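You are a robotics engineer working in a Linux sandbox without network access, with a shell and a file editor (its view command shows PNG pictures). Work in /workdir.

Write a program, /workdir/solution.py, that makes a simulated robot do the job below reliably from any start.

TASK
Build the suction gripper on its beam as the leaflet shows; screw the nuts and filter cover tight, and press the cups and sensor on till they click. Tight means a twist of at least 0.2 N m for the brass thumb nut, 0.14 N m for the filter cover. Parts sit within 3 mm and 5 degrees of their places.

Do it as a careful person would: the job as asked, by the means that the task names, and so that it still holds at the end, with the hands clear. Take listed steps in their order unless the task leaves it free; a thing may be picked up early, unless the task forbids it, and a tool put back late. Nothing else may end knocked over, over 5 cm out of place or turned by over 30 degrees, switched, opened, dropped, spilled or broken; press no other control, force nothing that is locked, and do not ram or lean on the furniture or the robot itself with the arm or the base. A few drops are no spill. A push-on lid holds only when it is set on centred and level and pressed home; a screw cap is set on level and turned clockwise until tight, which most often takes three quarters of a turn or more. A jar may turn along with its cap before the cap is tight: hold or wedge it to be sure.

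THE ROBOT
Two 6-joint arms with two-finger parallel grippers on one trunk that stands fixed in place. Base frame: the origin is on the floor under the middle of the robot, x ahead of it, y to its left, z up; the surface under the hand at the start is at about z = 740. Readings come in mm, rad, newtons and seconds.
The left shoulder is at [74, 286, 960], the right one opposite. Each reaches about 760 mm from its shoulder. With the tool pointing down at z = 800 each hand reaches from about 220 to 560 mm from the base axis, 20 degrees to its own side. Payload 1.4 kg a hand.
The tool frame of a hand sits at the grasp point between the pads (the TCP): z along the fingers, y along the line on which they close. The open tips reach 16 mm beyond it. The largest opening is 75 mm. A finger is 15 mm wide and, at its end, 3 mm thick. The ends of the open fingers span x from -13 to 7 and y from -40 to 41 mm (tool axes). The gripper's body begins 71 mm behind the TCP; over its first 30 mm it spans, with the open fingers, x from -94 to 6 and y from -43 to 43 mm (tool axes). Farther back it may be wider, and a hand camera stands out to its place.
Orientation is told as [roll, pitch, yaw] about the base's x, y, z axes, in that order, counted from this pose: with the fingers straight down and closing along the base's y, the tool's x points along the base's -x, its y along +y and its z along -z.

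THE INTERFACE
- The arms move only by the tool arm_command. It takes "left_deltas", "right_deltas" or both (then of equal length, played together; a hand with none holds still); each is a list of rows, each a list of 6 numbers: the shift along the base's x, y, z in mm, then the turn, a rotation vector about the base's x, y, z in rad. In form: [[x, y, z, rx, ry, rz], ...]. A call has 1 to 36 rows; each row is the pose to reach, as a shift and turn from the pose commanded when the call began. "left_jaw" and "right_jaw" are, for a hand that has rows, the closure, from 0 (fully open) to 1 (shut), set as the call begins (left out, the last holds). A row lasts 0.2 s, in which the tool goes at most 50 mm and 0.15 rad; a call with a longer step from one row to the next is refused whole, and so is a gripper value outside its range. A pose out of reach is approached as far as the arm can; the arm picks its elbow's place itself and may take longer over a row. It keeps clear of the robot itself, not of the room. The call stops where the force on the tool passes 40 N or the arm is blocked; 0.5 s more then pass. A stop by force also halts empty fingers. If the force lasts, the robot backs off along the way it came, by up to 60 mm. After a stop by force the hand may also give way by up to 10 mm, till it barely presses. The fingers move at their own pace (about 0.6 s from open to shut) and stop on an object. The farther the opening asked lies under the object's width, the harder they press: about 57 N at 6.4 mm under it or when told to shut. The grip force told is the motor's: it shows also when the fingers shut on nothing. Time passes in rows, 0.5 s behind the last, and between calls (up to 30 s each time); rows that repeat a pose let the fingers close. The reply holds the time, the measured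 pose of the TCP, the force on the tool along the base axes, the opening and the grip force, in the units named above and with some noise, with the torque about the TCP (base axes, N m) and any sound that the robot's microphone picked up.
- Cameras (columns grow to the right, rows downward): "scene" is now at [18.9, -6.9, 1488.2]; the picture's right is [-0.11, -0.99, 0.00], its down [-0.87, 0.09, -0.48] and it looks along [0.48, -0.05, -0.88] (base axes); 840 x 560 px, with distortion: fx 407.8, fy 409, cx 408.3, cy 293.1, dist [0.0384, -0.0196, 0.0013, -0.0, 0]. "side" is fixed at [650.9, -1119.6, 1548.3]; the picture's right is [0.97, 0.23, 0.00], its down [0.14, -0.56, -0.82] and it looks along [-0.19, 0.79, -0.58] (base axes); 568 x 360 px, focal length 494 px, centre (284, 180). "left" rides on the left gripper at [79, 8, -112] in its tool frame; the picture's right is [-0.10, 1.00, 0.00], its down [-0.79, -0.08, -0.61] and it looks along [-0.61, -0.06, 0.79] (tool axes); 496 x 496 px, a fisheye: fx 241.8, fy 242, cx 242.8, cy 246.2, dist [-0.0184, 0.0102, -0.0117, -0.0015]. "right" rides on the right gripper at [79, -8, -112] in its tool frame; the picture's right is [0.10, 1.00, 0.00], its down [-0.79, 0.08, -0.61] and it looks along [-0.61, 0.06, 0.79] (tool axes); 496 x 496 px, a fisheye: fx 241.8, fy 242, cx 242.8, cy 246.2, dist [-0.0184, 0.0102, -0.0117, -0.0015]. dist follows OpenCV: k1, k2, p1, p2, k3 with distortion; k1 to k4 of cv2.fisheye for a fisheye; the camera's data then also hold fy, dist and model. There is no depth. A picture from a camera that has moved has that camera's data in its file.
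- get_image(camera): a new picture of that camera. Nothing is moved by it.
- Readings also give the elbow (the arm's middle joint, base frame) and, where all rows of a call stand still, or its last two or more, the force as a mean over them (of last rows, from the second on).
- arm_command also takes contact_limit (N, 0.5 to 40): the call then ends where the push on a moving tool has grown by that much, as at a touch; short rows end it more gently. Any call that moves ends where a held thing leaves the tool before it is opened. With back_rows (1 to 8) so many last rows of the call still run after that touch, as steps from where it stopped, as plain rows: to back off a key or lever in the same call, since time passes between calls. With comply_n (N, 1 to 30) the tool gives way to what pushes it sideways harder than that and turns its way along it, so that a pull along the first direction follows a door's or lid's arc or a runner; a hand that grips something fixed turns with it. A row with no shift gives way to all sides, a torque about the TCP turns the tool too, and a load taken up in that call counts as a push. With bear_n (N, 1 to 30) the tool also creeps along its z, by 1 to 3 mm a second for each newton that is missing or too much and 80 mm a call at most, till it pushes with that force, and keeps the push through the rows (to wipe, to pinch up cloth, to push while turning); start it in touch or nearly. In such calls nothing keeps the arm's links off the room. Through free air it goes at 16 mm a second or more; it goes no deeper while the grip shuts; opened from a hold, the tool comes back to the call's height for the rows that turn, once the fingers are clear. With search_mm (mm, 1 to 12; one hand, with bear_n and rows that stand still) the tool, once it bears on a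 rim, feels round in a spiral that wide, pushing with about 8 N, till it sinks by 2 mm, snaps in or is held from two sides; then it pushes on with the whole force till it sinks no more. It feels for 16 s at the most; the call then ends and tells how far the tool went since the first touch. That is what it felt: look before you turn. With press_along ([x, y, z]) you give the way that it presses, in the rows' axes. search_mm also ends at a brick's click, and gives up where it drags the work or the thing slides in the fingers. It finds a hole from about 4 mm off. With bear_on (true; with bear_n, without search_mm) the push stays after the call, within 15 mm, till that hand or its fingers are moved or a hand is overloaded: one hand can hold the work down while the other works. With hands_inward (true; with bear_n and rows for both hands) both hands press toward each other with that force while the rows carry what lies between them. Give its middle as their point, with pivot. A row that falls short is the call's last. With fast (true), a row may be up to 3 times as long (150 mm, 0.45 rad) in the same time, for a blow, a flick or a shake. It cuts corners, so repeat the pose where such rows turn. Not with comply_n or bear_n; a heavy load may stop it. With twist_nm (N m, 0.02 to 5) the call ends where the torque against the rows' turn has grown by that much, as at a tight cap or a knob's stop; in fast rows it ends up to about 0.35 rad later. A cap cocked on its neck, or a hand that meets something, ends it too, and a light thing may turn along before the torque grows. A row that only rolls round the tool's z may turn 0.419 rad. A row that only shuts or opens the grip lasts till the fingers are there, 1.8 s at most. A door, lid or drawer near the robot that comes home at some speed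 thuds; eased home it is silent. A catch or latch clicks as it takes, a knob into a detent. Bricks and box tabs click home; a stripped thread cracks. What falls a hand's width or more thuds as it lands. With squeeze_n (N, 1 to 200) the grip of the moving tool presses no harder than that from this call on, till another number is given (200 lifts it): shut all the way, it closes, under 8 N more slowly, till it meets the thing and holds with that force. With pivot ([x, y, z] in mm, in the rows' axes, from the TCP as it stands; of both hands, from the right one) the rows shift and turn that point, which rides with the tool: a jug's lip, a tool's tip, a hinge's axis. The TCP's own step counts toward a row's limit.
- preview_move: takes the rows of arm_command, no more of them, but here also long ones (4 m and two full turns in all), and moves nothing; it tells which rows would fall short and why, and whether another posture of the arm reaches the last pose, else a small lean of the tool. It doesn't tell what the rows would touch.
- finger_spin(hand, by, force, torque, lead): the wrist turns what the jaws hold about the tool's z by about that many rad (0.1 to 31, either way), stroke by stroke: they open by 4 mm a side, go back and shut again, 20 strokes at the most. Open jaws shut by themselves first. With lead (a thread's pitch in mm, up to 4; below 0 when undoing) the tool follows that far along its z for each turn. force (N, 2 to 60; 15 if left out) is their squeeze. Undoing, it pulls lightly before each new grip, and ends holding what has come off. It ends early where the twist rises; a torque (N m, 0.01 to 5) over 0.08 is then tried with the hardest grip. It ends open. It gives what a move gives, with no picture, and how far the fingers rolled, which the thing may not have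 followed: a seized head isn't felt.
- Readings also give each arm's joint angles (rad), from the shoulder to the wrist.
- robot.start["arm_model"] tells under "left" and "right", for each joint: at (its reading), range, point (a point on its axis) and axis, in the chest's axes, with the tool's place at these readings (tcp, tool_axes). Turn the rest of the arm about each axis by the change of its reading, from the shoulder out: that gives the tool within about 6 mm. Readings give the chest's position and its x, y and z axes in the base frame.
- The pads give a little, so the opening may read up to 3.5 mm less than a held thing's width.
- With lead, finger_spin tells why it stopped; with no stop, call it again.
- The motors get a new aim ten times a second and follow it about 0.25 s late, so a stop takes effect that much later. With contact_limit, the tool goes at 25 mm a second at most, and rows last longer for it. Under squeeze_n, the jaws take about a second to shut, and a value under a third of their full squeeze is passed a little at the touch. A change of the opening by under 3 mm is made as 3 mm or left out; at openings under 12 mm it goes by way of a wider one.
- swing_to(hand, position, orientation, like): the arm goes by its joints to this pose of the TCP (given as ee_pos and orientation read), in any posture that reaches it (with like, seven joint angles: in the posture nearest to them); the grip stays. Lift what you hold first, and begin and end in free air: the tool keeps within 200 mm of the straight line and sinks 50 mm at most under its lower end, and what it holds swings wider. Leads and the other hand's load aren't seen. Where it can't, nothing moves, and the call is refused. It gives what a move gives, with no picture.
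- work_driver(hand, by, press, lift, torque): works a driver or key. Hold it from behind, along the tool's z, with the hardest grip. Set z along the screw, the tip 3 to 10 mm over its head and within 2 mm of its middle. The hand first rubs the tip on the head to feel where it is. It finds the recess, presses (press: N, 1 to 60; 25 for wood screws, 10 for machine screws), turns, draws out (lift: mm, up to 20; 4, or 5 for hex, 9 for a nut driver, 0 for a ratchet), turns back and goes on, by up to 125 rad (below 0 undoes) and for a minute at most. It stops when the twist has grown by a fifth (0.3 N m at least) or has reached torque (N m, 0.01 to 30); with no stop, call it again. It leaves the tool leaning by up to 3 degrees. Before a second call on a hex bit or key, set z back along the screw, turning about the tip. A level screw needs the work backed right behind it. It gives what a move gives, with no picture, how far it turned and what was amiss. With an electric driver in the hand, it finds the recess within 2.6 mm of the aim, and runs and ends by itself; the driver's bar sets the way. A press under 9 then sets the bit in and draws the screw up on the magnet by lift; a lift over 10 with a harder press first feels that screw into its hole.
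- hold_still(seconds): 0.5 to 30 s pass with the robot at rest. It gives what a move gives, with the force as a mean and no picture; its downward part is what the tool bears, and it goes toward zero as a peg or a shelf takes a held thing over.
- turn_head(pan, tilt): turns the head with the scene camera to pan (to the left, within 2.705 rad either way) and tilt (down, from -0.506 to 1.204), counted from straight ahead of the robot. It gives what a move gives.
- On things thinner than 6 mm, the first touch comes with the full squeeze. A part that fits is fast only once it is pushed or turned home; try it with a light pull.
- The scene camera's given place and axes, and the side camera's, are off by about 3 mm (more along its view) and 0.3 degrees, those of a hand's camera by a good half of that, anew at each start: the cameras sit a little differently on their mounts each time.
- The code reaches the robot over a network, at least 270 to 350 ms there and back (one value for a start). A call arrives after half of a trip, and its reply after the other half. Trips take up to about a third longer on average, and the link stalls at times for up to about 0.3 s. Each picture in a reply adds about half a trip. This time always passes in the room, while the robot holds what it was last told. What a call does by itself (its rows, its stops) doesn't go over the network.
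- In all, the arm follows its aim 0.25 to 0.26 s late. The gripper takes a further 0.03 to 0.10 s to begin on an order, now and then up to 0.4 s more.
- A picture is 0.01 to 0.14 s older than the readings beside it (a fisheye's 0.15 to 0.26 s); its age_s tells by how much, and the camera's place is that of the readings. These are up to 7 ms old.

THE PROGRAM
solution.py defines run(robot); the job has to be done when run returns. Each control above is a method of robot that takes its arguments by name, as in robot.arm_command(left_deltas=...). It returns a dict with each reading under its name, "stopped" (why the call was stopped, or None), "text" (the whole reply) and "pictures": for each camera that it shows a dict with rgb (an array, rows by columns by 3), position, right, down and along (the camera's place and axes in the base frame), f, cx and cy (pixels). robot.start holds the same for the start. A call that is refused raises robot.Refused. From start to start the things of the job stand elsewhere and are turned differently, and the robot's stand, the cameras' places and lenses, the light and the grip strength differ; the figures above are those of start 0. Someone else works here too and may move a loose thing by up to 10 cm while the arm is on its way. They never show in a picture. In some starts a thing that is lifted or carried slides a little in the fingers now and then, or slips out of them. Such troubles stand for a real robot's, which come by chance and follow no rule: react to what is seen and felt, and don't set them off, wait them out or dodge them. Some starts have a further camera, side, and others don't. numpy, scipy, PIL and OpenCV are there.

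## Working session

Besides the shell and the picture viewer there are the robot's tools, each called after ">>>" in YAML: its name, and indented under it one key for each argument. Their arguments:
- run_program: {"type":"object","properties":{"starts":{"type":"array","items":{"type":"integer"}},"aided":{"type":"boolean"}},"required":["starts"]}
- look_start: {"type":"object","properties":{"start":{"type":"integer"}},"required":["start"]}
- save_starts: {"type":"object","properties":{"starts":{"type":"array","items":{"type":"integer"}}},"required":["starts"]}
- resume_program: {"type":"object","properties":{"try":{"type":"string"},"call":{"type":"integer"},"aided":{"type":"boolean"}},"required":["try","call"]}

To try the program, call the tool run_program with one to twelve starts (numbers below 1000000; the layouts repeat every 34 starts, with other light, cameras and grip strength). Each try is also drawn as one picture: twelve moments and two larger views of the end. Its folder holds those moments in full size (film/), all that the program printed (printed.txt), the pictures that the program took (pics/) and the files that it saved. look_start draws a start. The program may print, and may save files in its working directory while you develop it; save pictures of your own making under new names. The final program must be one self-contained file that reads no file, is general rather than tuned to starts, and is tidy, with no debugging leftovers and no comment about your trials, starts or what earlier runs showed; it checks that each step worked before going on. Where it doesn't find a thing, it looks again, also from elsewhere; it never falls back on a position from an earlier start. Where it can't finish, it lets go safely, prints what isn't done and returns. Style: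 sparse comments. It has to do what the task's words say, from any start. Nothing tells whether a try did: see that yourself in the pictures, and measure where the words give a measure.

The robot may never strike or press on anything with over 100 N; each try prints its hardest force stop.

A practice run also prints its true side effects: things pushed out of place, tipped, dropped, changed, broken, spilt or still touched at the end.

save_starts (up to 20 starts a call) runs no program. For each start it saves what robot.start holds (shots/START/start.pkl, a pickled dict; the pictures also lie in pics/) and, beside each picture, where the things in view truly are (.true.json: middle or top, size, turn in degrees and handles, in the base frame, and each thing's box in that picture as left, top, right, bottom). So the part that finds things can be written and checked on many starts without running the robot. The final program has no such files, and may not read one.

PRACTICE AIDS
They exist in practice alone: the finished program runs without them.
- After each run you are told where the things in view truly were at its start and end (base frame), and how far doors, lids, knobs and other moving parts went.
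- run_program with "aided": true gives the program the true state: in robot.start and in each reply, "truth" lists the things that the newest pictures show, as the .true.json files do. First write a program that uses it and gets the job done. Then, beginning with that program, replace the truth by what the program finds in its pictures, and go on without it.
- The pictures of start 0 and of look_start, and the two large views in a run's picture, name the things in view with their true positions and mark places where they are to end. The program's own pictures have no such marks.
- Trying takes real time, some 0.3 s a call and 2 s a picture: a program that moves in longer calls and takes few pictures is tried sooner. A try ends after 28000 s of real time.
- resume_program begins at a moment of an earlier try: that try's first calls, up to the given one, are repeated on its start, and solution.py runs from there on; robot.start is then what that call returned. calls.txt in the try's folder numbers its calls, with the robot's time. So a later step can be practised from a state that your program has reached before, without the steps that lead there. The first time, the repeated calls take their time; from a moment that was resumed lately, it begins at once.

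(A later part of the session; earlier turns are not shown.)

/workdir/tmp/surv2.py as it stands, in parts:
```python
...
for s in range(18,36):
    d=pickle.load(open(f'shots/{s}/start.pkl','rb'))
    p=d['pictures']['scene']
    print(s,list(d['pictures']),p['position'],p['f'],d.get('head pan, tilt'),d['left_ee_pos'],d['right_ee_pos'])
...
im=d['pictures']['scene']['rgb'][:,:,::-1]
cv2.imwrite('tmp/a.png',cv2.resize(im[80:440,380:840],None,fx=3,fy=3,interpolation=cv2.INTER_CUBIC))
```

```bash
cd /workdir; ls -R runs/004_start0 | head -70; cat runs/004_start0/calls.txt; head -c 1500 runs/004_start0/printed.txt; echo; grep -E "^GO|^t:|ee_pos|orientation|reach|allow|stopped:|Stop" runs/004_start0/printed.txt | grep -v "^\[" | cut -c1-220
```

```text
runs/004_start0:
calls.txt
film
film.png
log.pkl
pics
printed.txt
solution.py

runs/004_start0/film:
00_0s.png
01_6s.png
02_6s.png
03_11s.png
04_11s.png
05_18s.png
06_18s.png
07_24s.png
08_24s.png
09_27s.png
10_27s.png
11_27s.png

runs/004_start0/pics:
000_left.json
000_left.png
000_right.json
000_right.png
000_scene.json
000_scene.png
000_side.json
000_side.png
003_right.json
003_right.png
006_right.json
006_right.png
008_right.json
008_right.png
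010_right.json
010_right.png
013_right.json
013_right.png
015_right.json
015_right.png
018_right.json
018_right.png
020_right.json
020_right.png
023_left.json
023_left.png
025_left.json
025_left.png
026_scene.json
026_scene.png
1 2.7 s arm_command
2 4.4 s arm_command
3 4.7 s get_image
4 6.0 s arm_command
5 6.3 s get_image
6 8.1 s arm_command
7 8.5 s get_image
8 10.7 s arm_command
9 11.0 s get_image
10 13.0 s arm_command
11 13.3 s get_image
12 15.1 s arm_command
13 15.5 s get_image
14 17.5 s arm_command
15 17.9 s get_image
16 20.5 s arm_command
17 20.8 s get_image
18 23.9 s arm_command
19 24.2 s get_image
20 26.1 s arm_command
21 26.5 s get_image
22 27.0 s get_image
/workdir/runs/004_start0 ['.link', 'solution.py', 'printed.txt', 'pics'] True
['Refused', 'start']
[{'name': 'blue cross arm', 'centre': [405.0, -115.0, 763.0], 'size': [22.0, 140.0, 47.0], 'yaw': 9.0, 'tilt': 0, 'foot_top_z': [740.0, 787.0]}, {'name': 'blue cross arm', 'centre': [310.0, 76.0, 763.0], 'size': [22.0, 140.0, 47.0], 'yaw': -177.0, 'tilt': 0, 'foot_top_z': [740.0, 787.0]}, {'name': 'blue cross arm', 'centre': [464.0, 390.0, 763.0], 'size': [22.0, 140.0, 47.0], 'yaw': -78.0, 'tilt': 0, 'foot_top_z': [740.0, 787.0]}, {'name': 'blue cross arm', 'centre': [340.0, 307.0, 763.0], 'size': [22.0, 140.0, 47.0], 'yaw': 0.0, 'tilt': 0, 'foot_top_z': [740.0, 787.0]}, {'name': 'white filter element', 'centre': [619.0, -170.0, 751.0], 'size': [16.0, 15.0, 22.0], 'yaw': -147.0, 'tilt': 0, 'foot_top_z': [740.0, 762.0]}, {'name': 'brass thumb nut', 'centre': [623.0, 378.0, 747.0], 'size': [26.0, 24.0, 14.0], 'yaw': 13.0, 'tilt': 0, 'foot_top_z': [740.0, 754.0]}, {'name': 'red suction cup', 'centre': [541.0, -432.0, 751.0], 'size': [22.0, 21.0, 23.0], 'yaw': -36.0, 'tilt': 0, 'foot_top_z': [740.0, 763.0]}, {'name':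 'red suction cup', 'centre': [660.0, -262.0, 751.0], 'size': [22.0, 21.0, 23.0], 'yaw': 101.0, 'tilt': 0, 'foot_top_z': [740.0, 763.0]}, {'name': 'brass thumb nut', 'centre': [556.0, 32.0, 747.0], 'size': [26.0, 24.0, 14.0], 'yaw': 22.0, 'tilt': 0, 'foot_top_z': [740.0, 754.0]}, {'name': 'red suction cup', 'centre': [293.0, -297.0, 751.0], 'size': [22.0, 21.0, 23.0], 'y
GO left [330, 330, 1000] [0, 0, 0]
t: 2.7
left_ee_pos: [330.5, 330.5, 998.8]
left_orientation: [0.021, -0.026, 0.028]
right_ee_pos: [339.4, -203.0, 977.7]
right_orientation: [0.021, -0.012, 0.009]
left joints allow a turn about the tool's z of: [2.094, -2.269]
GO right [400, -100, 980] [0, 0, 0]
t: 4.4
left_ee_pos: [329.0, 330.7, 998.7]
left_orientation: [0.017, -0.019, 0.01]
right_ee_pos: [403.6, -97.4, 981.9]
right_orientation: [0.037, -0.037, 0.017]
right joints allow a turn about the tool's z of: [1.571, 0.0]
GO right [560, -20, 1000] [0, -0.3, 0]
t: 6.0
left_ee_pos: [329.2, 330.8, 998.8]
left_orientation: [0.017, -0.021, 0.01]
right_ee_pos: [399.7, -99.0, 983.2]
right_orientation: [0.028, -0.023, 0.009]
right hand out of reach, approached as far as the arm can: row 1 (row 1: joint 4 at its end (1 is at the shoulder); short by 27.0 mm and 0.035 rad)
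right joints allow a turn about the tool's z of: [1.571, -0.175]
GO right [580, -20, 900] [0, -0.3, 0]
t: 8.1
left_ee_pos: [329.3, 330.9, 998.9]
left_orientation: [0.017, -0.021, 0.01]
right_ee_pos: [413.0, -96.6, 893.3]
right_orientation: [0.014, 0.003, 0.0]
right joints allow a turn about the tool's z of: [1.571, -2.618]
GO right [480, -150, 860] [0, 0, 0]
t: 10.7
left_ee_pos: [329.5, 330.9, 999.1]
left_orientation: [0.017, -0.021, 0.01]
right_ee_pos: [313.0, -230.4, 835.6]
right_orientation: [-0.028, 0.337, -0.024]
right joints allow a turn about the tool's z of: [1.92, -2.269]
GO right [480, -150, 860] [0, 0.4, 0]
t: 13.0
left_ee_pos: [329.8, 331.0, 999.3]
left_orientation: [0.017, -0.021, 0.01]
right_ee_pos: [322.0, -229.2, 837.3]
right_orientation: [-0.016, 0.646, -0.006]
right joints allow a turn about the tool's z of: [1.92, -2.269]
GO right [480, 0, 860] [0, 0.4, 0]
t: 15.1
left_ee_pos: [329.9, 331.1, 999.4]
left_orientation: [0.017, -0.023, 0.011]
right_ee_pos: [319.3, -157.8, 837.8]
right_orientation: [0.019, 0.653, 0.028]
right hand out of reach, approached as far as the arm can: row 4 (row 4: joint 4 at its end (1 is at the shoulder); short by 25.0 mm and 0.0 rad)
right joints allow a turn about the tool's z of: [1.745, -0.349]
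GO right [420, -115, 830] [0, 0, 0]
t: 17.5
left_ee_pos: [330.0, 331.1, 999.5]
left_orientation: [0.017, -0.023, 0.011]
right_ee_pos: [244.6, -265.9, 811.1]
right_orientation: [0.009, 0.358, -0.023]
right joints allow a turn about the tool's z of: [2.094, -2.269]
GO right [330, -330, 860] [0, 0, 0]
t: 20.5
left_ee_pos: [330.2, 331.1, 999.6]
left_orientation: [0.017, -0.023, 0.011]
right_ee_pos: [170.5, -453.3, 830.3]
right_orientation: [0.035, 0.307, -0.011]
right hand out of reach, approached as far as the arm can: row 8 (row 8: the arm would meet the robot's body; short by 25.0 mm and 0.0 rad)
right joints allow a turn about the tool's z of: [1.92, 0.0]
GO left [480, 150, 860] [0, 0, 0]
t: 23.9
left_ee_pos: [483.0, 154.3, 863.8]
left_orientation: [-0.002, -0.025, -0.014]
right_ee_pos: [170.7, -453.9, 830.5]
right_orientation: [0.037, 0.305, -0.005]
left joints allow a turn about the tool's z of: [2.443, -1.745]
GO left [580, 150, 950] [0, -0.3, 0]
t: 26.1
left_ee_pos: [539.3, 142.8, 921.4]
left_orientation: [-0.038, -0.216, 0.004]
left hand out of reach, approached as far as the arm can: row 3 (row 3: joint 4 at its end (1 is at the shoulder); short by 13.0 mm and 0.017 rad)
right_ee_pos: [171.0, -454.1, 830.6]
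right_orientation: [0.035, 0.305, -0.005]
left joints allow a turn about the tool's z of: [2.443, -1.745]
```

View /workdir/runs/004_start0/film.png

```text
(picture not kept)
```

```bash
cd /workdir; cat > tmp/kin.py <<'E'
import pickle,numpy as np
from scipy.spatial.transform import Rotation as Rot
np.set_printoptions(precision=3,suppress=True,linewidth=150)
for s in (0,1,5):
  d=pickle.load(open(f'shots/{s}/start.pkl','rb'))
  for h in ('left','right'):
    m=d['arm_model'][h]
    P=np.array(m['point']);A=np.array(m['axis']);at=np.array(m['at'])
    tcp=np.array(m['tcp']);R=np.array(m['tool_axes']).T
    # bring to the reference posture
    ref=np.array([0,0,0,np.pi/2,np.pi/2,np.pi/2,0])
    for j in range(7):
        if j==2: continue
        Q=Rot.from_rotvec(A[j]/np.linalg.norm(A[j])*(ref[j]-at[j])).as_matrix()
        for k in range(j+1,7):
            P[k]=P[j]+Q@(P[k]-P[j]);A[k]=Q@A[k]
        tcp=P[j]+Q@(tcp-P[j]);R=Q@R
    print(s,h);print(np.c_[P,A]);print(tcp);print(R); print(m['range'])
E
python3 tmp/kin.py | head -60
cat > tmp/cam.py <<'E'
import numpy as np,cv2
def project(p,X):
    X=np.asarray(X,float)-p['position']
    x,y,z=X@p['right'],X@p['down'],X@p['along']
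    d=p.get('dist')
    if p.get('model')=='fisheye':
        r=np.hypot(x,y)+1e-9;t=np.arctan2(r,z);t2=t*t
        s=t*(1+t2*(d[0]+t2*(d[1]+t2*(d[2]+t2*d[3]))))/r
        u,v=x*s,y*s
    else:
        u,v=x/z,y/z
        if d is not None:
            r2=u*u+v*v;k=1+r2*(d[0]+r2*(d[1]+r2*d[4]))
            u,v=u*k+2*d[2]*u*v+d[3]*(r2+2*u*u),v*k+d[2]*(r2+2*v*v)+2*d[3]*u*v
    return np.stack([p['cx']+p['f']*u,p['cy']+p.get('fy',p['f'])*v],-1)
def ortho(p,z,x0=180,x1=860,y0=-520,y1=520,s=1.0):
    xs=np.arange(x1,x0,-s);ys=np.arange(y1,y0,-s)
    X,Y=np.meshgrid(xs,ys,indexing='ij')
    uv=project(p,np.stack([X,Y,np.full_like(X,z)],-1)).astype(np.float32)
    return cv2.remap(p['rgb'],uv[...,0],uv[...,1],cv2.INTER_CUBIC)
E
cat > tmp/o.py <<'E'
import sys;sys.path.insert(0,'tmp')
from cam import *
import pickle
ims=[]
for s in range(34):
    d=pickle.load(open(f'shots/{s}/start.pkl','rb'))
    p=d['pictures']['scene']
    im=ortho(p,785,x0=400,x1=760,y0=-350,y1=350,s=2.0)[:,:,::-1].copy()
    for x in (500,600,700): cv2.line(im,(0,(760-x)//2),(350,(760-x)//2),(0,255,0),1)
    cv2.line(im,(175,0),(175,180),(0,255,0),1)
    cv2.putText(im,str(s),(5,20),0,.6,(0,255,255),2)
    ims.append(im)
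ims.append(ims[0]*0)
cv2.imwrite('tmp/a.png',np.vstack([np.hstack(ims[5*i:5*i+5]) for i in range(7)]))
E
python3 tmp/o.py
```

```text
0 left
[[ 60.    300.    -40.9     0.      0.     -1.   ]
 [ 79.945 299.968   0.      0.      1.      0.   ]
 [ 79.945 299.968   0.      0.      0.      0.   ]
 [ 80.002 299.968 263.99    0.      1.      0.   ]
 [325.042 299.999 324.017   0.      1.      0.   ]
 [364.517 299.979 250.031   1.     -0.      0.   ]
 [324.985 299.983 214.687  -0.      0.      1.   ]]
[281.054 300.015  83.749]
[[-1. -0.  0.]
 [-0.  1. -0.]
 [-0. -0. -1.]]
[[-2.58309, 3.01942], [-1.53589, 2.05949], [0.0, 0.0], [0.03491, 3.05433], [-1.53589, 1.53589], [0.03491, 3.10669], [-2.05949, 2.05949]]
0 right
[[  60.    -300.     -40.9      0.       0.       1.   ]
 [  80.028 -299.942    0.       0.       1.       0.   ]
 [  80.028 -299.942    0.       0.       0.       0.   ]
 [  79.979 -299.941  263.938    0.       1.      -0.   ]
 [ 325.044 -300.052  323.934    0.       1.      -0.   ]
 [ 364.497 -300.01   249.976   -1.       0.       0.   ]
 [ 325.002 -299.98   214.715   -0.      -0.      -1.   ]]
[ 281.02  -299.988   83.684]
[[-1.  0. -0.]
 [ 0.  1. -0.]
 [ 0. -0. -1.]]
[[-2.58309, 3.01942], [-1.53589, 2.05949], [0.0, 0.0], [0.03491, 3.05433], [-1.53589, 1.53589], [0.03491, 3.10669], [-2.05949, 2.05949]]
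1 left
[[ 60.    300.    -40.9     0.      0.     -1.   ]
 [ 80.039 299.994  -0.      0.      1.      0.   ]
 [ 80.039 299.994  -0.      0.      0.      0.   ]
 [ 79.972 299.977 264.037   0.      1.     -0.   ]
 [325.003 300.007 323.999   0.      1.     -0.   ]
 [364.508 299.947 249.975   1.     -0.      0.   ]
 [324.983 300.045 214.656  -0.      0.      1.   ]]
[281.038 300.     83.662]
[[-1.  0.  0.]
 [ 0.  1. -0.]
 [-0. -0. -1.]]
[[-2.58309, 3.01942], [-1.53589, 2.05949], [0.0, 0.0], [0.03491, 3.05433], [-1.53589, 1.53589], [0.03491, 3.10669], [-2.05949, 2.05949]]
1 right
[[  60.    -300.     -40.9      0.       0.       1.   ]
 [  79.945 -300.007   -0.       0.       1.       0.   ]
 [  79.945 -300.007   -0.       0.       0.       0.   ]
 [  80.028 -299.947  264.069    0.       1.      -0.   ]
 [ 325.013 -300.028  324.073    0.       1.      -0.   ]
 [ 364.447 -299.986  250.036   -1.       0.      -0.   ]
 [ 325.    -300.029  214.763   -0.      -0.      -1.   ]]
[ 281.002 -299.991   83.72 ]
[[-1.  0. -0.]
 [ 0.  1. -0.]
 [-0. -0. -1.]]
[[-2.58309, 3.01942], [-1.53589, 2.05949], [0.0, 0.0], [0.03491, 3.05433], [-1.53589, 1.53589], [0.03491, 3.10669], [-2.05949, 2.05949]]
5 left
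[[ 60.    300.    -40.9     0.      0.     -1.   ]
 [ 80.034 299.984   0.     -0.      1.      0.   ]
 [ 80.034 299.984   0.      0.      0.      0.   ]
 [ 79.932 299.965 264.009  -0.      1.      0.   ]
 [324.974 300.02  323.964  -0.      1.      0.   ]
 [364.51  300.03  250.033   1.     -0.      0.   ]
 [324.986 299.968 214.654  -0.      0.      1.   ]]
```

View /workdir/tmp/a.png

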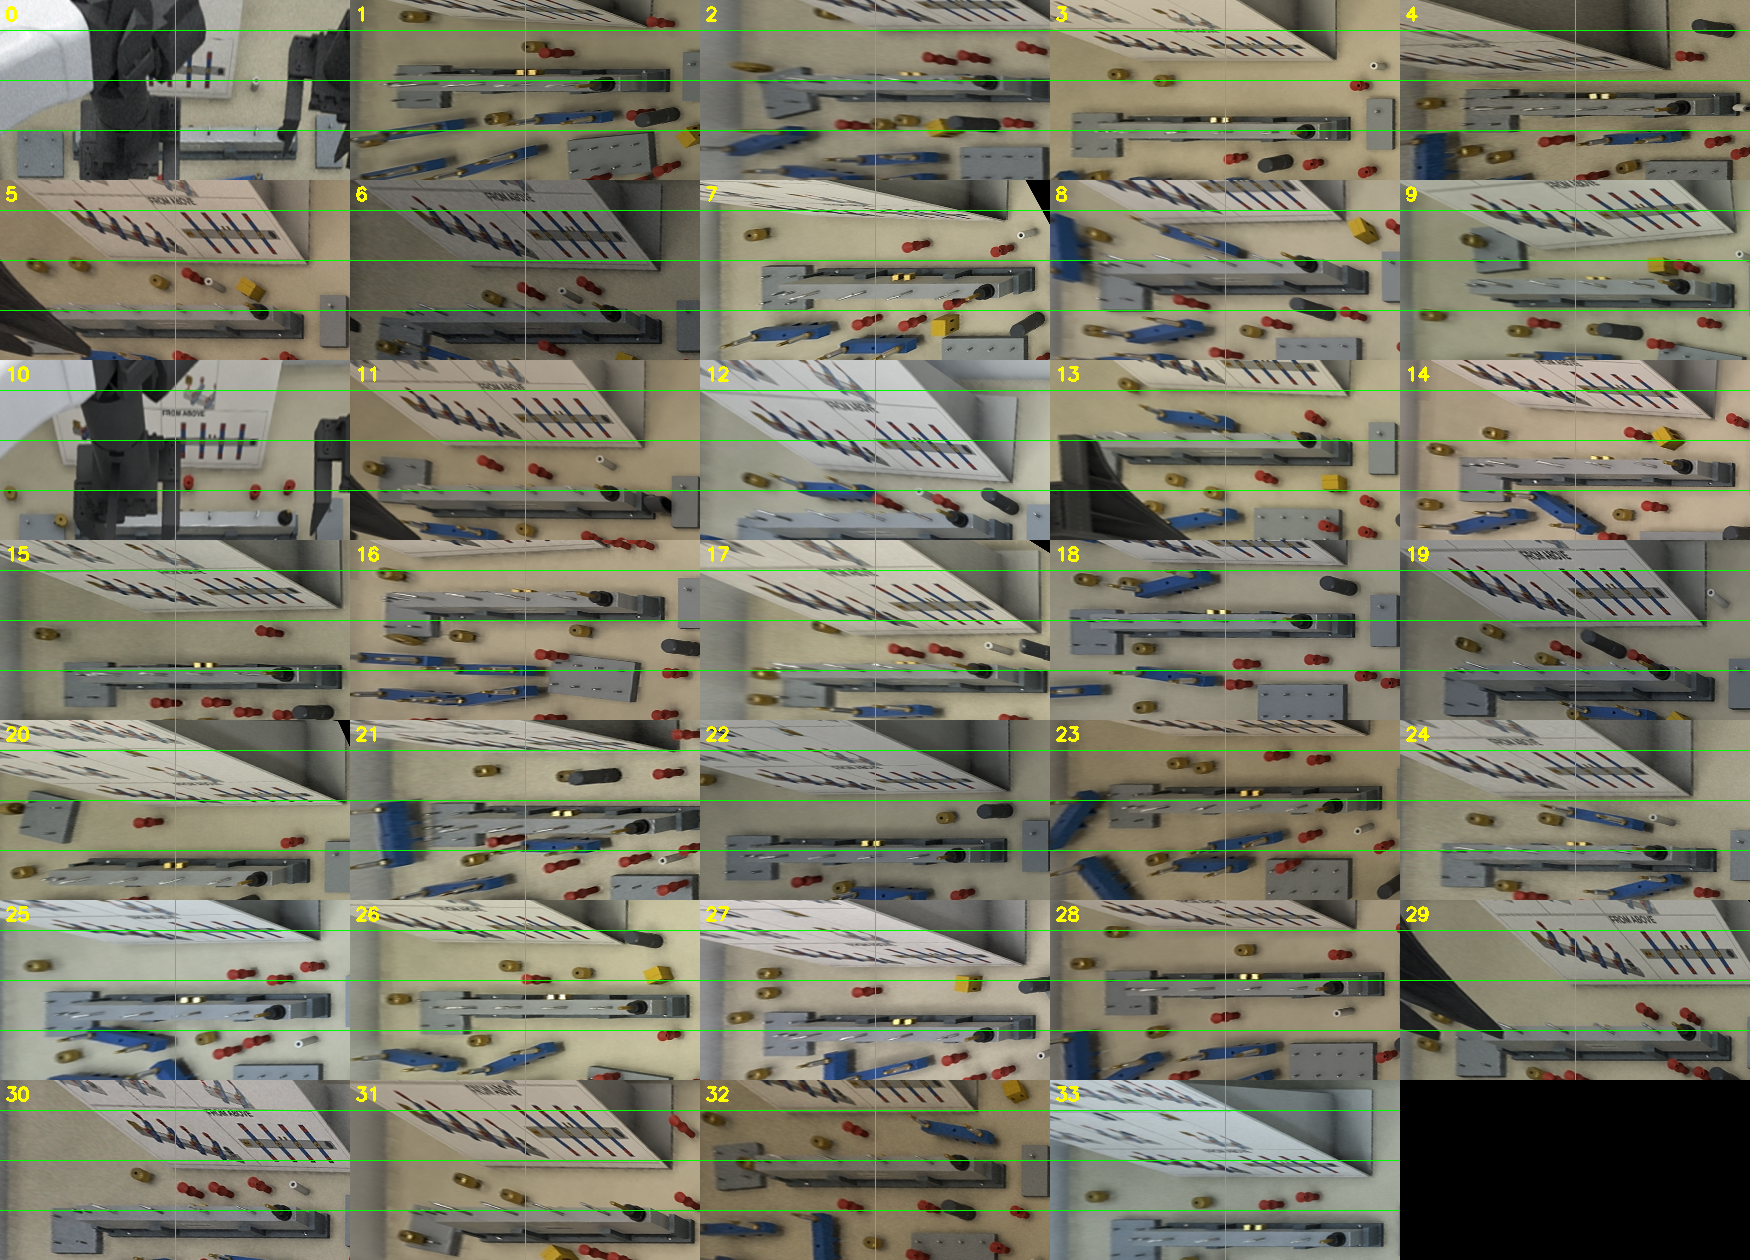

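```bash
cd /workdir; mkdir -p dev; cp tmp/cam.py dev/cam.py; cat > dev/kin.py <<'E'
import numpy as np
from scipy.spatial.transform import Rotation as Rot
R0 = np.diag([-1., 1., -1.])
LO = np.array([-2.583, -1.536, 0.035, -1.536, 0.035, -2.059])
HI = np.array([3.019, 2.059, 3.054, 1.536, 3.107, 2.059])
def rx(a): c,s=np.cos(a),np.sin(a); return np.array([[1,0,0],[0,c,-s],[0,s,c]])
def ry(a): c,s=np.cos(a),np.sin(a); return np.array([[c,0,s],[0,1,0],[-s,0,c]])
def rz(a): c,s=np.cos(a),np.sin(a); return np.array([[c,-s,0],[s,c,0],[0,0,1]])
def rot(rpy): return rz(rpy[2])@ry(rpy[1])@rx(rpy[0])@R0
def rpy(R): return Rot.from_matrix(R@R0).as_euler('xyz')
SG={'left':-1.,'right':1.}
def fk(h,q):
    s=SG[h]
    R=rz(s*q[0]); p=np.array([60,-300*s,960.])+R@[20,0,0]
    R=R@ry(q[1]); p=p+R@[0,0,264]
    R=R@ry(q[2]-np.pi/2); p=p+R@[245,0,60]
    R=R@ry(q[3]-np.pi/2); p=p+R@[0,0,-74]
    R=R@rx(-s*(q[4]-np.pi/2))@rz(-s*q[5])
    return p+R@[-44,0,-166.3],R@R0
L2=np.hypot(245,60);B2=np.arctan2(60,245)
def ik(h,p,R):
    s=SG[h]
    W=p-R@[44,0,166.3]-[60,-300*s,960]
    a=np.arctan2(W[1],W[0]); M=rz(-a)@R@R0
    phi=np.arctan2(M[0,2],M[2,2]); b=np.arcsin(-np.clip(M[1,2],-1,1)); c=np.arctan2(M[1,0],M[1,1])
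    u=np.hypot(W[0],W[1])-20+74*np.sin(phi); v=W[2]+74*np.cos(phi)
    d=np.hypot(u,v)
    k=(264**2+L2**2-d*d)/(2*264*L2)
    if abs(k)>1: return None
    e=np.arccos(k)
    q2=np.arctan2(u,v)-np.arccos(np.clip((264**2+d*d-L2**2)/(2*264*d),-1,1))
    q3=np.pi-e+B2
    return np.array([s*a,q2,q3,phi-q2-q3+np.pi,np.pi/2-s*b,-s*c])
def margin(h,p,R):
    q=ik(h,np.asarray(p,float),R)
    if q is None: return -1
    return min((q-LO).min(),(HI-q).min(),q[2]-B2)
if __name__=='__main__':
    import pickle
    d=pickle.load(open('/workdir/shots/0/start.pkl','rb'))
    for h in SG:
        q=np.delete(d[h+'_joint angles'],2); p,R=fk(h,q)
        print(p,d[h+'_ee_pos'],rpy(R),d[h+'_orientation'],ik(h,p,R)-q)
    for z in (755,800,850,900):
      for roll in (0,1.0,1.57,1.95):
        out=[]
        for lean in range(0,70,10):
            rs=[r for r in range(150,850,2) if margin('right',[60+r,-300,z],ry(-np.radians(lean))@rz(roll)@R0)>0.03]
            out.append((rs[0],rs[-1]) if rs else None)
        print(z,roll,out)
E
python3 dev/kin.py
```

```text
[269.89951591  61.90054378 978.88156634] [270.2, 61.9, 978.5] [-0.00273114 -0.02826459 -0.01576705] [-0.002, -0.028, -0.015] [ 2.22044605e-16  2.22044605e-16 -8.88178420e-16  6.66133815e-16
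  0.00000000e+00 -1.11022302e-16]
[ 339.25427704 -202.55922113  977.46833649] [339.1, -203.0, 977.7] [ 0.01946867 -0.01065926  0.00801939] [0.019, -0.011, 0.009] [-5.55111512e-17  2.22044605e-16 -8.88178420e-16  6.66133815e-16
  0.00000000e+00 -5.55111512e-17]
755 0 [(150, 490), (150, 532), (150, 574), (192, 616), (234, 656), (268, 690), (326, 720)]
755 1.0 [(150, 508), (150, 550), (162, 592), (206, 634), (244, 670), (272, 702), (348, 726)]
755 1.57 [(150, 532), (150, 574), (184, 616), (226, 654), (258, 688), (288, 716), (376, 734)]
755 1.95 [(150, 548), (158, 590), (202, 630), (240, 668), (268, 700), (312, 724), (396, 740)]
800 0 [(150, 484), (150, 526), (150, 570), (164, 612), (218, 654), (264, 690), (300, 722)]
800 1.0 [(150, 504), (150, 546), (150, 588), (184, 630), (236, 668), (276, 702), (304, 730)]
800 1.57 [(150, 528), (150, 570), (156, 612), (210, 652), (258, 688), (290, 718), (330, 740)]
800 1.95 [(150, 544), (150, 586), (180, 628), (232, 666), (274, 700), (300, 728), (356, 748)]
850 0 [(150, 472), (150, 516), (150, 560), (150, 604), (150, 646), (226, 686), (286, 720)]
850 1.0 [(150, 492), (150, 536), (150, 578), (150, 622), (150, 662), (252, 698), (300, 730)]
850 1.57 [(150, 514), (150, 560), (150, 602), (150, 644), (218, 682), (278, 716), (314, 742)]
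850 1.95 [(150, 532), (150, 576), (150, 620), (150, 660), (246, 696), (296, 728), (324, 750)]
900 0 [(150, 450), (150, 500), (150, 544), (150, 588), (150, 632), (150, 674), (182, 712)]
900 1.0 [(150, 468), (150, 520), (150, 564), (150, 608), (150, 650), (150, 690), (150, 724)]
900 1.57 [(150, 492), (150, 544), (150, 588), (150, 632), (150, 672), (150, 708), (150, 738)]
900 1.95 [(150, 508), (150, 562), (150, 606), (150, 648), (150, 688), (150, 722), (312, 748)]
```

```bash
cd /workdir; cat > dev/ex.py <<'E'
import numpy as np, pickle
from kin import *
class X:
    def __init__(s, robot):
        s.r=robot; s.last=robot.start; s.log=[]
        s.cmd={h:s.pose(h) for h in SG}
    def pose(s,h): return np.array(s.last[h+'_ee_pos']),rot(s.last[h+'_orientation'])
    def rows(s,h,path):
        p0,r0=s.cmd[h]
        return [[float(v) for v in np.r_[p-p0,Rot.from_matrix(R@r0.T).as_rotvec()]] for p,R in path]
    def play(s,h,path,say=True,**kw):
        r=s.r.arm_command(**{h+'_deltas':s.rows(h,path)},**kw); s.last=r
        short=[k for k in r if 'out of reach' in k]
        s.cmd[h]=s.pose(h) if (r['stopped'] or short) else path[-1]
        p,R=s.pose(h)
        if say: print('t',r['t'],h,'err',np.round(p-path[-1][0],1),np.round(np.degrees(Rot.from_matrix(R@path[-1][1].T).as_rotvec()),1),'F',r[h+'_contact_force'],r[h+'_torque'],'op',r[h+'_opening'],r[h+'_grip_force'],r['stopped'],[r[k] for k in short])
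        return r
    def go(s,h,p,R,step=40,hold=0,**kw):
        p=np.array(p,float); p0,r0=s.cmd[h]
        w=Rot.from_matrix(R@r0.T).as_rotvec()
        n=int(max(np.linalg.norm(p-p0)/step,np.linalg.norm(w)/.13))+1
        path=[(p0+(p-p0)*t,Rot.from_rotvec(w*t).as_matrix()@r0) for t in np.arange(1,n+1)/n]
        m=min(margin(h,*a) for a in path)
        if m<0: print('MARGIN',m,p)
        path+= [path[-1]]*hold
        for i in range(0,len(path),36): r=s.play(h,path[i:i+36],**kw)
        return r
    def look(s,h,tag=''):
        r=s.r.get_image(camera=h)
        s.log.append(dict(tag=tag,cam=h,pic=r['pictures'][h],state={k:v for k,v in s.last.items() if k not in('pictures','truth')},truth=r.get('truth')))
        return r['pictures'][h]
    def save(s): pickle.dump(s.log,open('log.pkl','wb'))
def lean(h,p,deg,roll=0,az=None):
    if az is None: az=np.arctan2(p[1]+300*SG[h],p[0]-60)
    return rz(az)@ry(-np.radians(deg))@rz(np.radians(roll))@R0
E
cat > solution.py <<'E'
import sys; sys.path.insert(0,'/workdir/dev')
from ex import *
def run(robot):
    x=X(robot)
    def v(h,p,deg,roll=0,az=None,tag=''):
        x.go(h,p,lean(h,p,deg,roll,az),hold=1); x.look(h,tag)
    x.go('left',[300,380,980],R0)
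    h='right'
    v(h,[450,-120,980],35,tag='leaf')
    v(h,[600,-60,1020],55,tag='leaf')
    v(h,[580,-60,930],50,tag='leaf')
    v(h,[520,-130,870],25,az=0,tag='beam')
    v(h,[520,-150,830],25,az=0,tag='beam')
    v(h,[530,-40,830],25,az=0,tag='beam')
    v(h,[480,-150,830],25,az=0.6,tag='beam')
    v(h,[440,-115,830],25,az=0,tag='arm')
    v(h,[450,-115,810],40,az=0,tag='arm')
    v(h,[350,-300,830],10,az=0,tag='cup')
    v(h,[350,-300,790],30,az=0,tag='cup')
    v(h,[410,-380,810],30,az=0,tag='cover')
    v(h,[370,-420,790],30,az=-0.2,tag='sensor')
    v(h,[330,-380,900],0,az=0,tag='over')
    h='left'
    v(h,[450,150,980],35,tag='leaf')
    v(h,[600,110,1020],55,tag='leaf')
    v(h,[580,110,930],50,tag='leaf')
    v(h,[520,190,860],25,az=0,tag='beam')
    v(h,[520,190,815],25,az=0,tag='beam')
    v(h,[530,80,830],25,az=0,tag='beam')
    v(h,[350,233,830],25,az=0,tag='nut')
    x.go(h,[350,233,830],lean(h,[350,233,830],25,az=0),left_jaw=0.7,hold=4); x.look(h)
    x.look('scene'); x.look('side')
    x.save()
E
```

```text
(no output)
```

>>> run_program:
  starts: [0]

```text
start 0: the program ran to its end; ended at 56 s after 47 calls; force stops 1, the hardest at 40 N; side effects: none; picture: runs/005_start0/film.png
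truly, at the start (base frame, mm): blue cross arm middle [405.0, -115.0, 763.0], turned 9.0 degrees; blue cross arm middle [310.0, 76.0, 763.0], turned -177.0 degrees; blue cross arm middle [464.0, 390.0, 763.0], turned -78.0 degrees; blue cross arm middle [340.0, 307.0, 763.0], turned 0.0 degrees; white filter element middle [619.0, -170.0, 751.0], turned -147.0 degrees; brass thumb nut middle [623.0, 378.0, 747.0], turned 13.0 degrees; red suction cup middle [541.0, -432.0, 751.0], turned -36.0 degrees; red suction cup middle [660.0, -262.0, 751.0], turned 101.0 degrees; brass thumb nut middle [556.0, 32.0, 747.0], turned 22.0 degrees; red suction cup middle [293.0, -297.0, 751.0], turned 53.0 degrees; red suction cup middle [359.0, 77.0, 751.0], turned 28.0 degrees; brass thumb nut middle [296.0, 233.0, 747.0], turned 169.0 degrees; red suction cup middle [572.0, -247.0, 751.0], turned 80.0 degrees; red suction cup middle [246.0, -141.0, 751.0], turned -121.0 degrees; brass thumb nut middle [644.0, 333.0, 747.0], turned 169.0 degrees; red suction cup middle [402.0, 167.0, 751.0], turned 134.0 degrees
truly, at the end (base frame, mm): blue cross arm middle [405.0, -115.0, 763.0], turned 7.0 degrees; blue cross arm middle [310.0, 76.0, 763.0], turned -177.0 degrees; blue cross arm middle [464.0, 390.0, 763.0], turned -78.0 degrees; blue cross arm middle [340.0, 307.0, 763.0], turned 0.0 degrees; white filter element middle [619.0, -170.0, 751.0], turned -147.0 degrees; brass thumb nut middle [623.0, 378.0, 747.0], turned 13.0 degrees; red suction cup middle [541.0, -432.0, 751.0], turned -36.0 degrees; red suction cup middle [660.0, -262.0, 751.0], turned 101.0 degrees; brass thumb nut middle [556.0, 32.0, 747.0], turned 22.0 degrees; red suction cup middle [261.0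, -342.0, 751.0], turned 42.0 degrees; red suction cup middle [359.0, 77.0, 751.0], turned 28.0 degrees; brass thumb nut middle [296.0, 233.0, 747.0], turned 169.0 degrees; red suction cup middle [572.0, -247.0, 751.0], turned 80.0 degrees; red suction cup middle [246.0, -141.0, 751.0], turned -121.0 degrees; brass thumb nut middle [644.0, 333.0, 747.0], turned 169.0 degrees; red suction cup middle [402.0, 167.0, 751.0], turned 134.0 degrees
7.2 right err [-10.2  -1.8   1.7] [-0.2  1.4 -0.1] F [-4.6, -2.0, -2.0] [-0.06, 0.03, 0.01] op 75.0 0.1 None []
t 9.3 right err [-0.6 -2.7 14. ] [ 0.6 -0.2 -0.6] F [0.4, -1.3, 2.2] [-0.01, 0.07, 0.0] op 75.0 0.1 None []
t 11.9 right err [-0.7  4.8  6.8] [ 1.  -1.5  1.3] F [-4.8, -1.9, -0.5] [0.06, -0.05, 0.05] op 75.0 0.1 None []
t 13.9 right err [-2.6  2.4 13. ] [ 0.5 -0.4 -0.6] F [1.4, 0.6, 1.4] [-0.02, 0.09, -0.04] op 75.0 0.0 None []
t 16.0 right err [0.  5.4 9.1] [ 1.5 -1.4  1.2] F [-4.9, -3.6, -0.6] [0.06, 0.0, 0.04] op 75.0 0.0 None []
t 18.0 right err [ 25.4  81.6 -14.7] [ -1.7   2.4 -27.8] F [-4.6, -2.7, -0.6] [0.04, -0.03, 0.0] op 75.0 0.1 stopped in row 4 (right hand): the force on the tool passed its limit at 40 N (the readings are from after the stop); the commanded pose is now the measured one []
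t 20.2 right err [ -8.1   2.1 -19.2] [-1.8  3.6  0.5] F [3.0, 1.5, -2.2] [0.0, 0.08, 0.08] op 75.0 0.0 None []
t 22.4 right err [ -8.9  -3.2 -22.1] [-1.2  4.  -1.6] F [3.0, 1.0, -1.8] [-0.01, 0.07, -0.01] op 75.0 0.1 None []
t 25.1 right err [ -4.8  -1.5 -19.1] [-2.   1.8 -1.6] F [0.2, 0.0, -0.2] [0.0, -0.06, -0.05] op 75.0 0.0 None []
t 27.3 right err [-11.2  -0.7 -15.8] [-1.3  3.9 -1.8] F [2.6, 2.1, -2.5] [0.0, 0.06, -0.05] op 75.0 0.1 None []
t 29.5 right err [ 0.3  0.9 -5.8] [-1.7 -0.5 -1.8] F [-2.3, 1.4, 0.5] [-0.05, -0.04, -0.05] op 75.0 0.1 None []
t 31.4 right err [-5.1  3.7 -8.3] [-0.1  2.2  0.1] F [1.0, -0.4, -0.3] [0.02, 0.05, 0.02] op 75.0 0.1 None []
t 34.0 right err [ 1.3  0.9 -8.6] [-0.5 -0.9 -1.8] F [-3.3, 0.6, -0.7] [0.02, -0.04, -0.04] op 75.0 0.1 None []
t 37.0 left err [-18.9   3.9  -5.7] [ 0.8  2.7 -0.3] F [-3.1, 1.3, -2.0] [0.05, 0.06, -0.03] op 75.0 0.0 None []
t 39.5 left err [-21.4  -5.   -3.2] [ 0.4  2.6 -0.7] F [-4.8, 1.6, -0.6] [-0.01, 0.05, -0.01] op 75.0 0.0 None []
t 41.7 left err [-11.4  -3.    8.5] [-0.   1.  -0.1] F [-0.2, -0.2, 2.2] [-0.01, 0.09, -0.06] op 75.0 0.0 None []
t 44.3 left err [-9.2 -7.   3.6] [-0.6 -0.3 -1. ] F [-4.2, 1.2, -0.6] [-0.06, -0.08, -0.05] op 75.0 0.1 None []
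t 46.2 left err [-10.6  -6.5   8.8] [-0.3  1.1 -0.8] F [-1.2, -0.3, 2.1] [0.01, 0.13, -0.05] op 75.0 0.0 None []
t 48.4 left err [-6.3 -5.7  7.1] [-1.3 -0.6 -0.7] F [-5.4, 3.7, -0.6] [-0.05, -0.05, -0.08] op 75.0 0.0 None []
t 51.2 left err [-13.    0.2  -4.4] [1.4 2.6 1.7] F [1.6, -1.7, 0.2] [0.04, 0.05, 0.03] op 75.0 0.1 None []
t 54.0 left err [-12.4  -0.4  -4.3] [1.2 2.5 1.4] F [1.9, -1.2, 0.6] [0.01, 0.03, 0.02] op 23.0 0.0 None []
```

```bash
cd /workdir; cat > dev/show.py <<'E'
import sys,pickle,cv2,numpy as np
def sheet(ims,cols):
    h=max(i.shape[0] for i in ims);w=max(i.shape[1] for i in ims)
    ims=[cv2.copyMakeBorder(i,0,h-i.shape[0],0,w-i.shape[1],0) for i in ims]
    while len(ims)%cols: ims.append(ims[0]*0)
    return np.vstack([np.hstack(ims[i:i+cols]) for i in range(0,len(ims),cols)])
if __name__=='__main__':
    L=pickle.load(open(sys.argv[1]+'/log.pkl','rb'))
    idx=eval(sys.argv[2]); sc=float(sys.argv[3]); cols=int(sys.argv[4])
    crop=eval(sys.argv[5]) if len(sys.argv)>5 else (0,0,9999,9999)
    ims=[]
    for i in idx:
        im=L[i]['pic']['rgb'][:,:,::-1]
        if L[i]['cam'] in('left','right'): im=im[::-1,::-1]
        im=im[crop[1]:crop[3],crop[0]:crop[2]]
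        im=cv2.resize(im,None,fx=sc,fy=sc,interpolation=cv2.INTER_CUBIC)
        cv2.putText(im,f"{i} {L[i]['tag']}",(5,20),0,.6,(0,255,255),2); ims.append(im)
    cv2.imwrite('/workdir/tmp/a.png',sheet(ims,cols))
E
python3 dev/show.py runs/005_start0 "range(0,12)" 1 4; head -3 runs/005_start0/printed.txt
```

```text
t 2.3 left err [-10.1  -1.8  -2.3] [0.7 1.2 2.2] F [-2.8, -0.2, -1.1] [0.02, 0.06, 0.03] op 75.0 0.1 None []
t 4.6 right err [-2.6 -2.  -4.7] [-0.3  2.4 -1. ] F [3.5, 1.5, 1.1] [-0.04, 0.09, -0.01] op 75.0 0.1 None []
t 7.2 right err [-10.2  -1.8   1.7] [-0.2  1.4 -0.1] F [-4.6, -2.0, -2.0] [-0.06, 0.03, 0.01] op 75.0 0.1 None []
```

View /workdir/tmp/a.png

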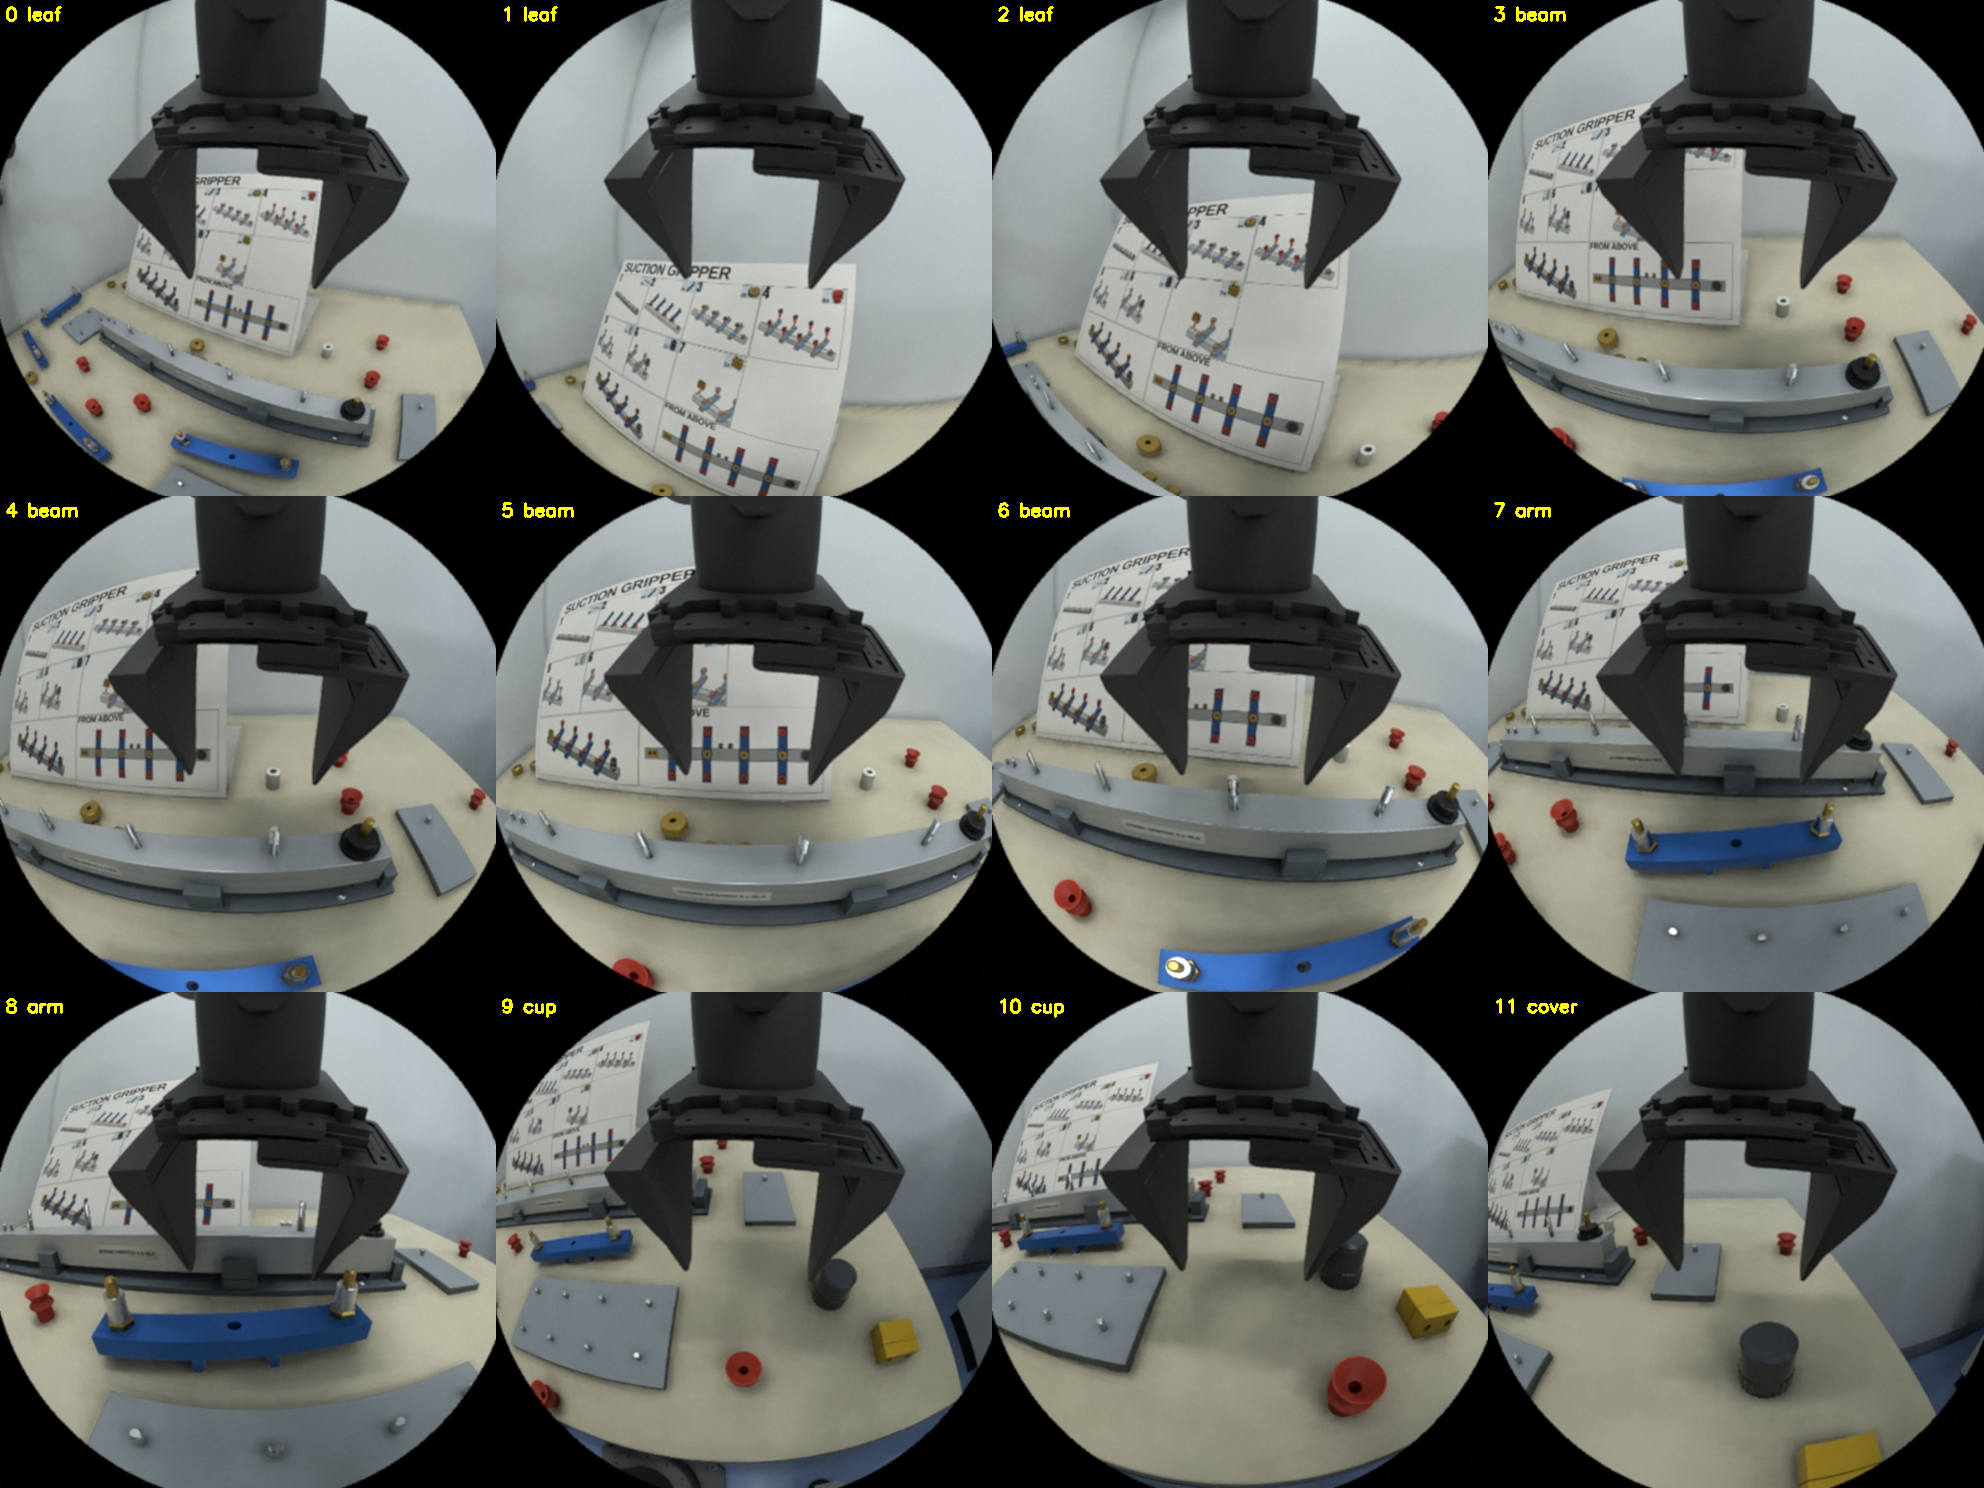

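```bash
cd /workdir; python3 dev/show.py runs/005_start0 "[12,15,16,17,18,19,20,21]" 1 4; cp tmp/a.png tmp/b.png
cat > tmp/lf.py <<'E'
import sys;sys.path.insert(0,'dev')
from cam import *
import pickle
L=pickle.load(open('runs/005_start0/log.pkl','rb'))
def view(p,uv,fov,n=900):
    x=(uv[0]-p['cx'])/p['f'];y=(uv[1]-p['cy'])/p['fy'];t=np.hypot(x,y)
    d=np.cos(t)*p['along']+np.sin(t)/t*(x*p['right']+y*p['down'])
    r=np.cross(d,[0,0,1]);r/=np.linalg.norm(r);dn=np.cross(d,r)
    g=np.linspace(-1,1,n)*np.tan(np.radians(fov/2))
    X=p['position']+100*(d+g[None,:,None]*r+g[:,None,None]*dn)
    m=project(p,X).astype(np.float32)
    return cv2.remap(p['rgb'][:,:,::-1],m[...,0],m[...,1],cv2.INTER_LANCZOS4)
a=view(L[1]['pic'],(495-220,495-380),60)
b=view(L[16]['pic'],(495-250,495-340),70)
cv2.imwrite('tmp/a.png',np.hstack([a,b]))
E
python3 tmp/lf.py
```

```text
(no output)
```

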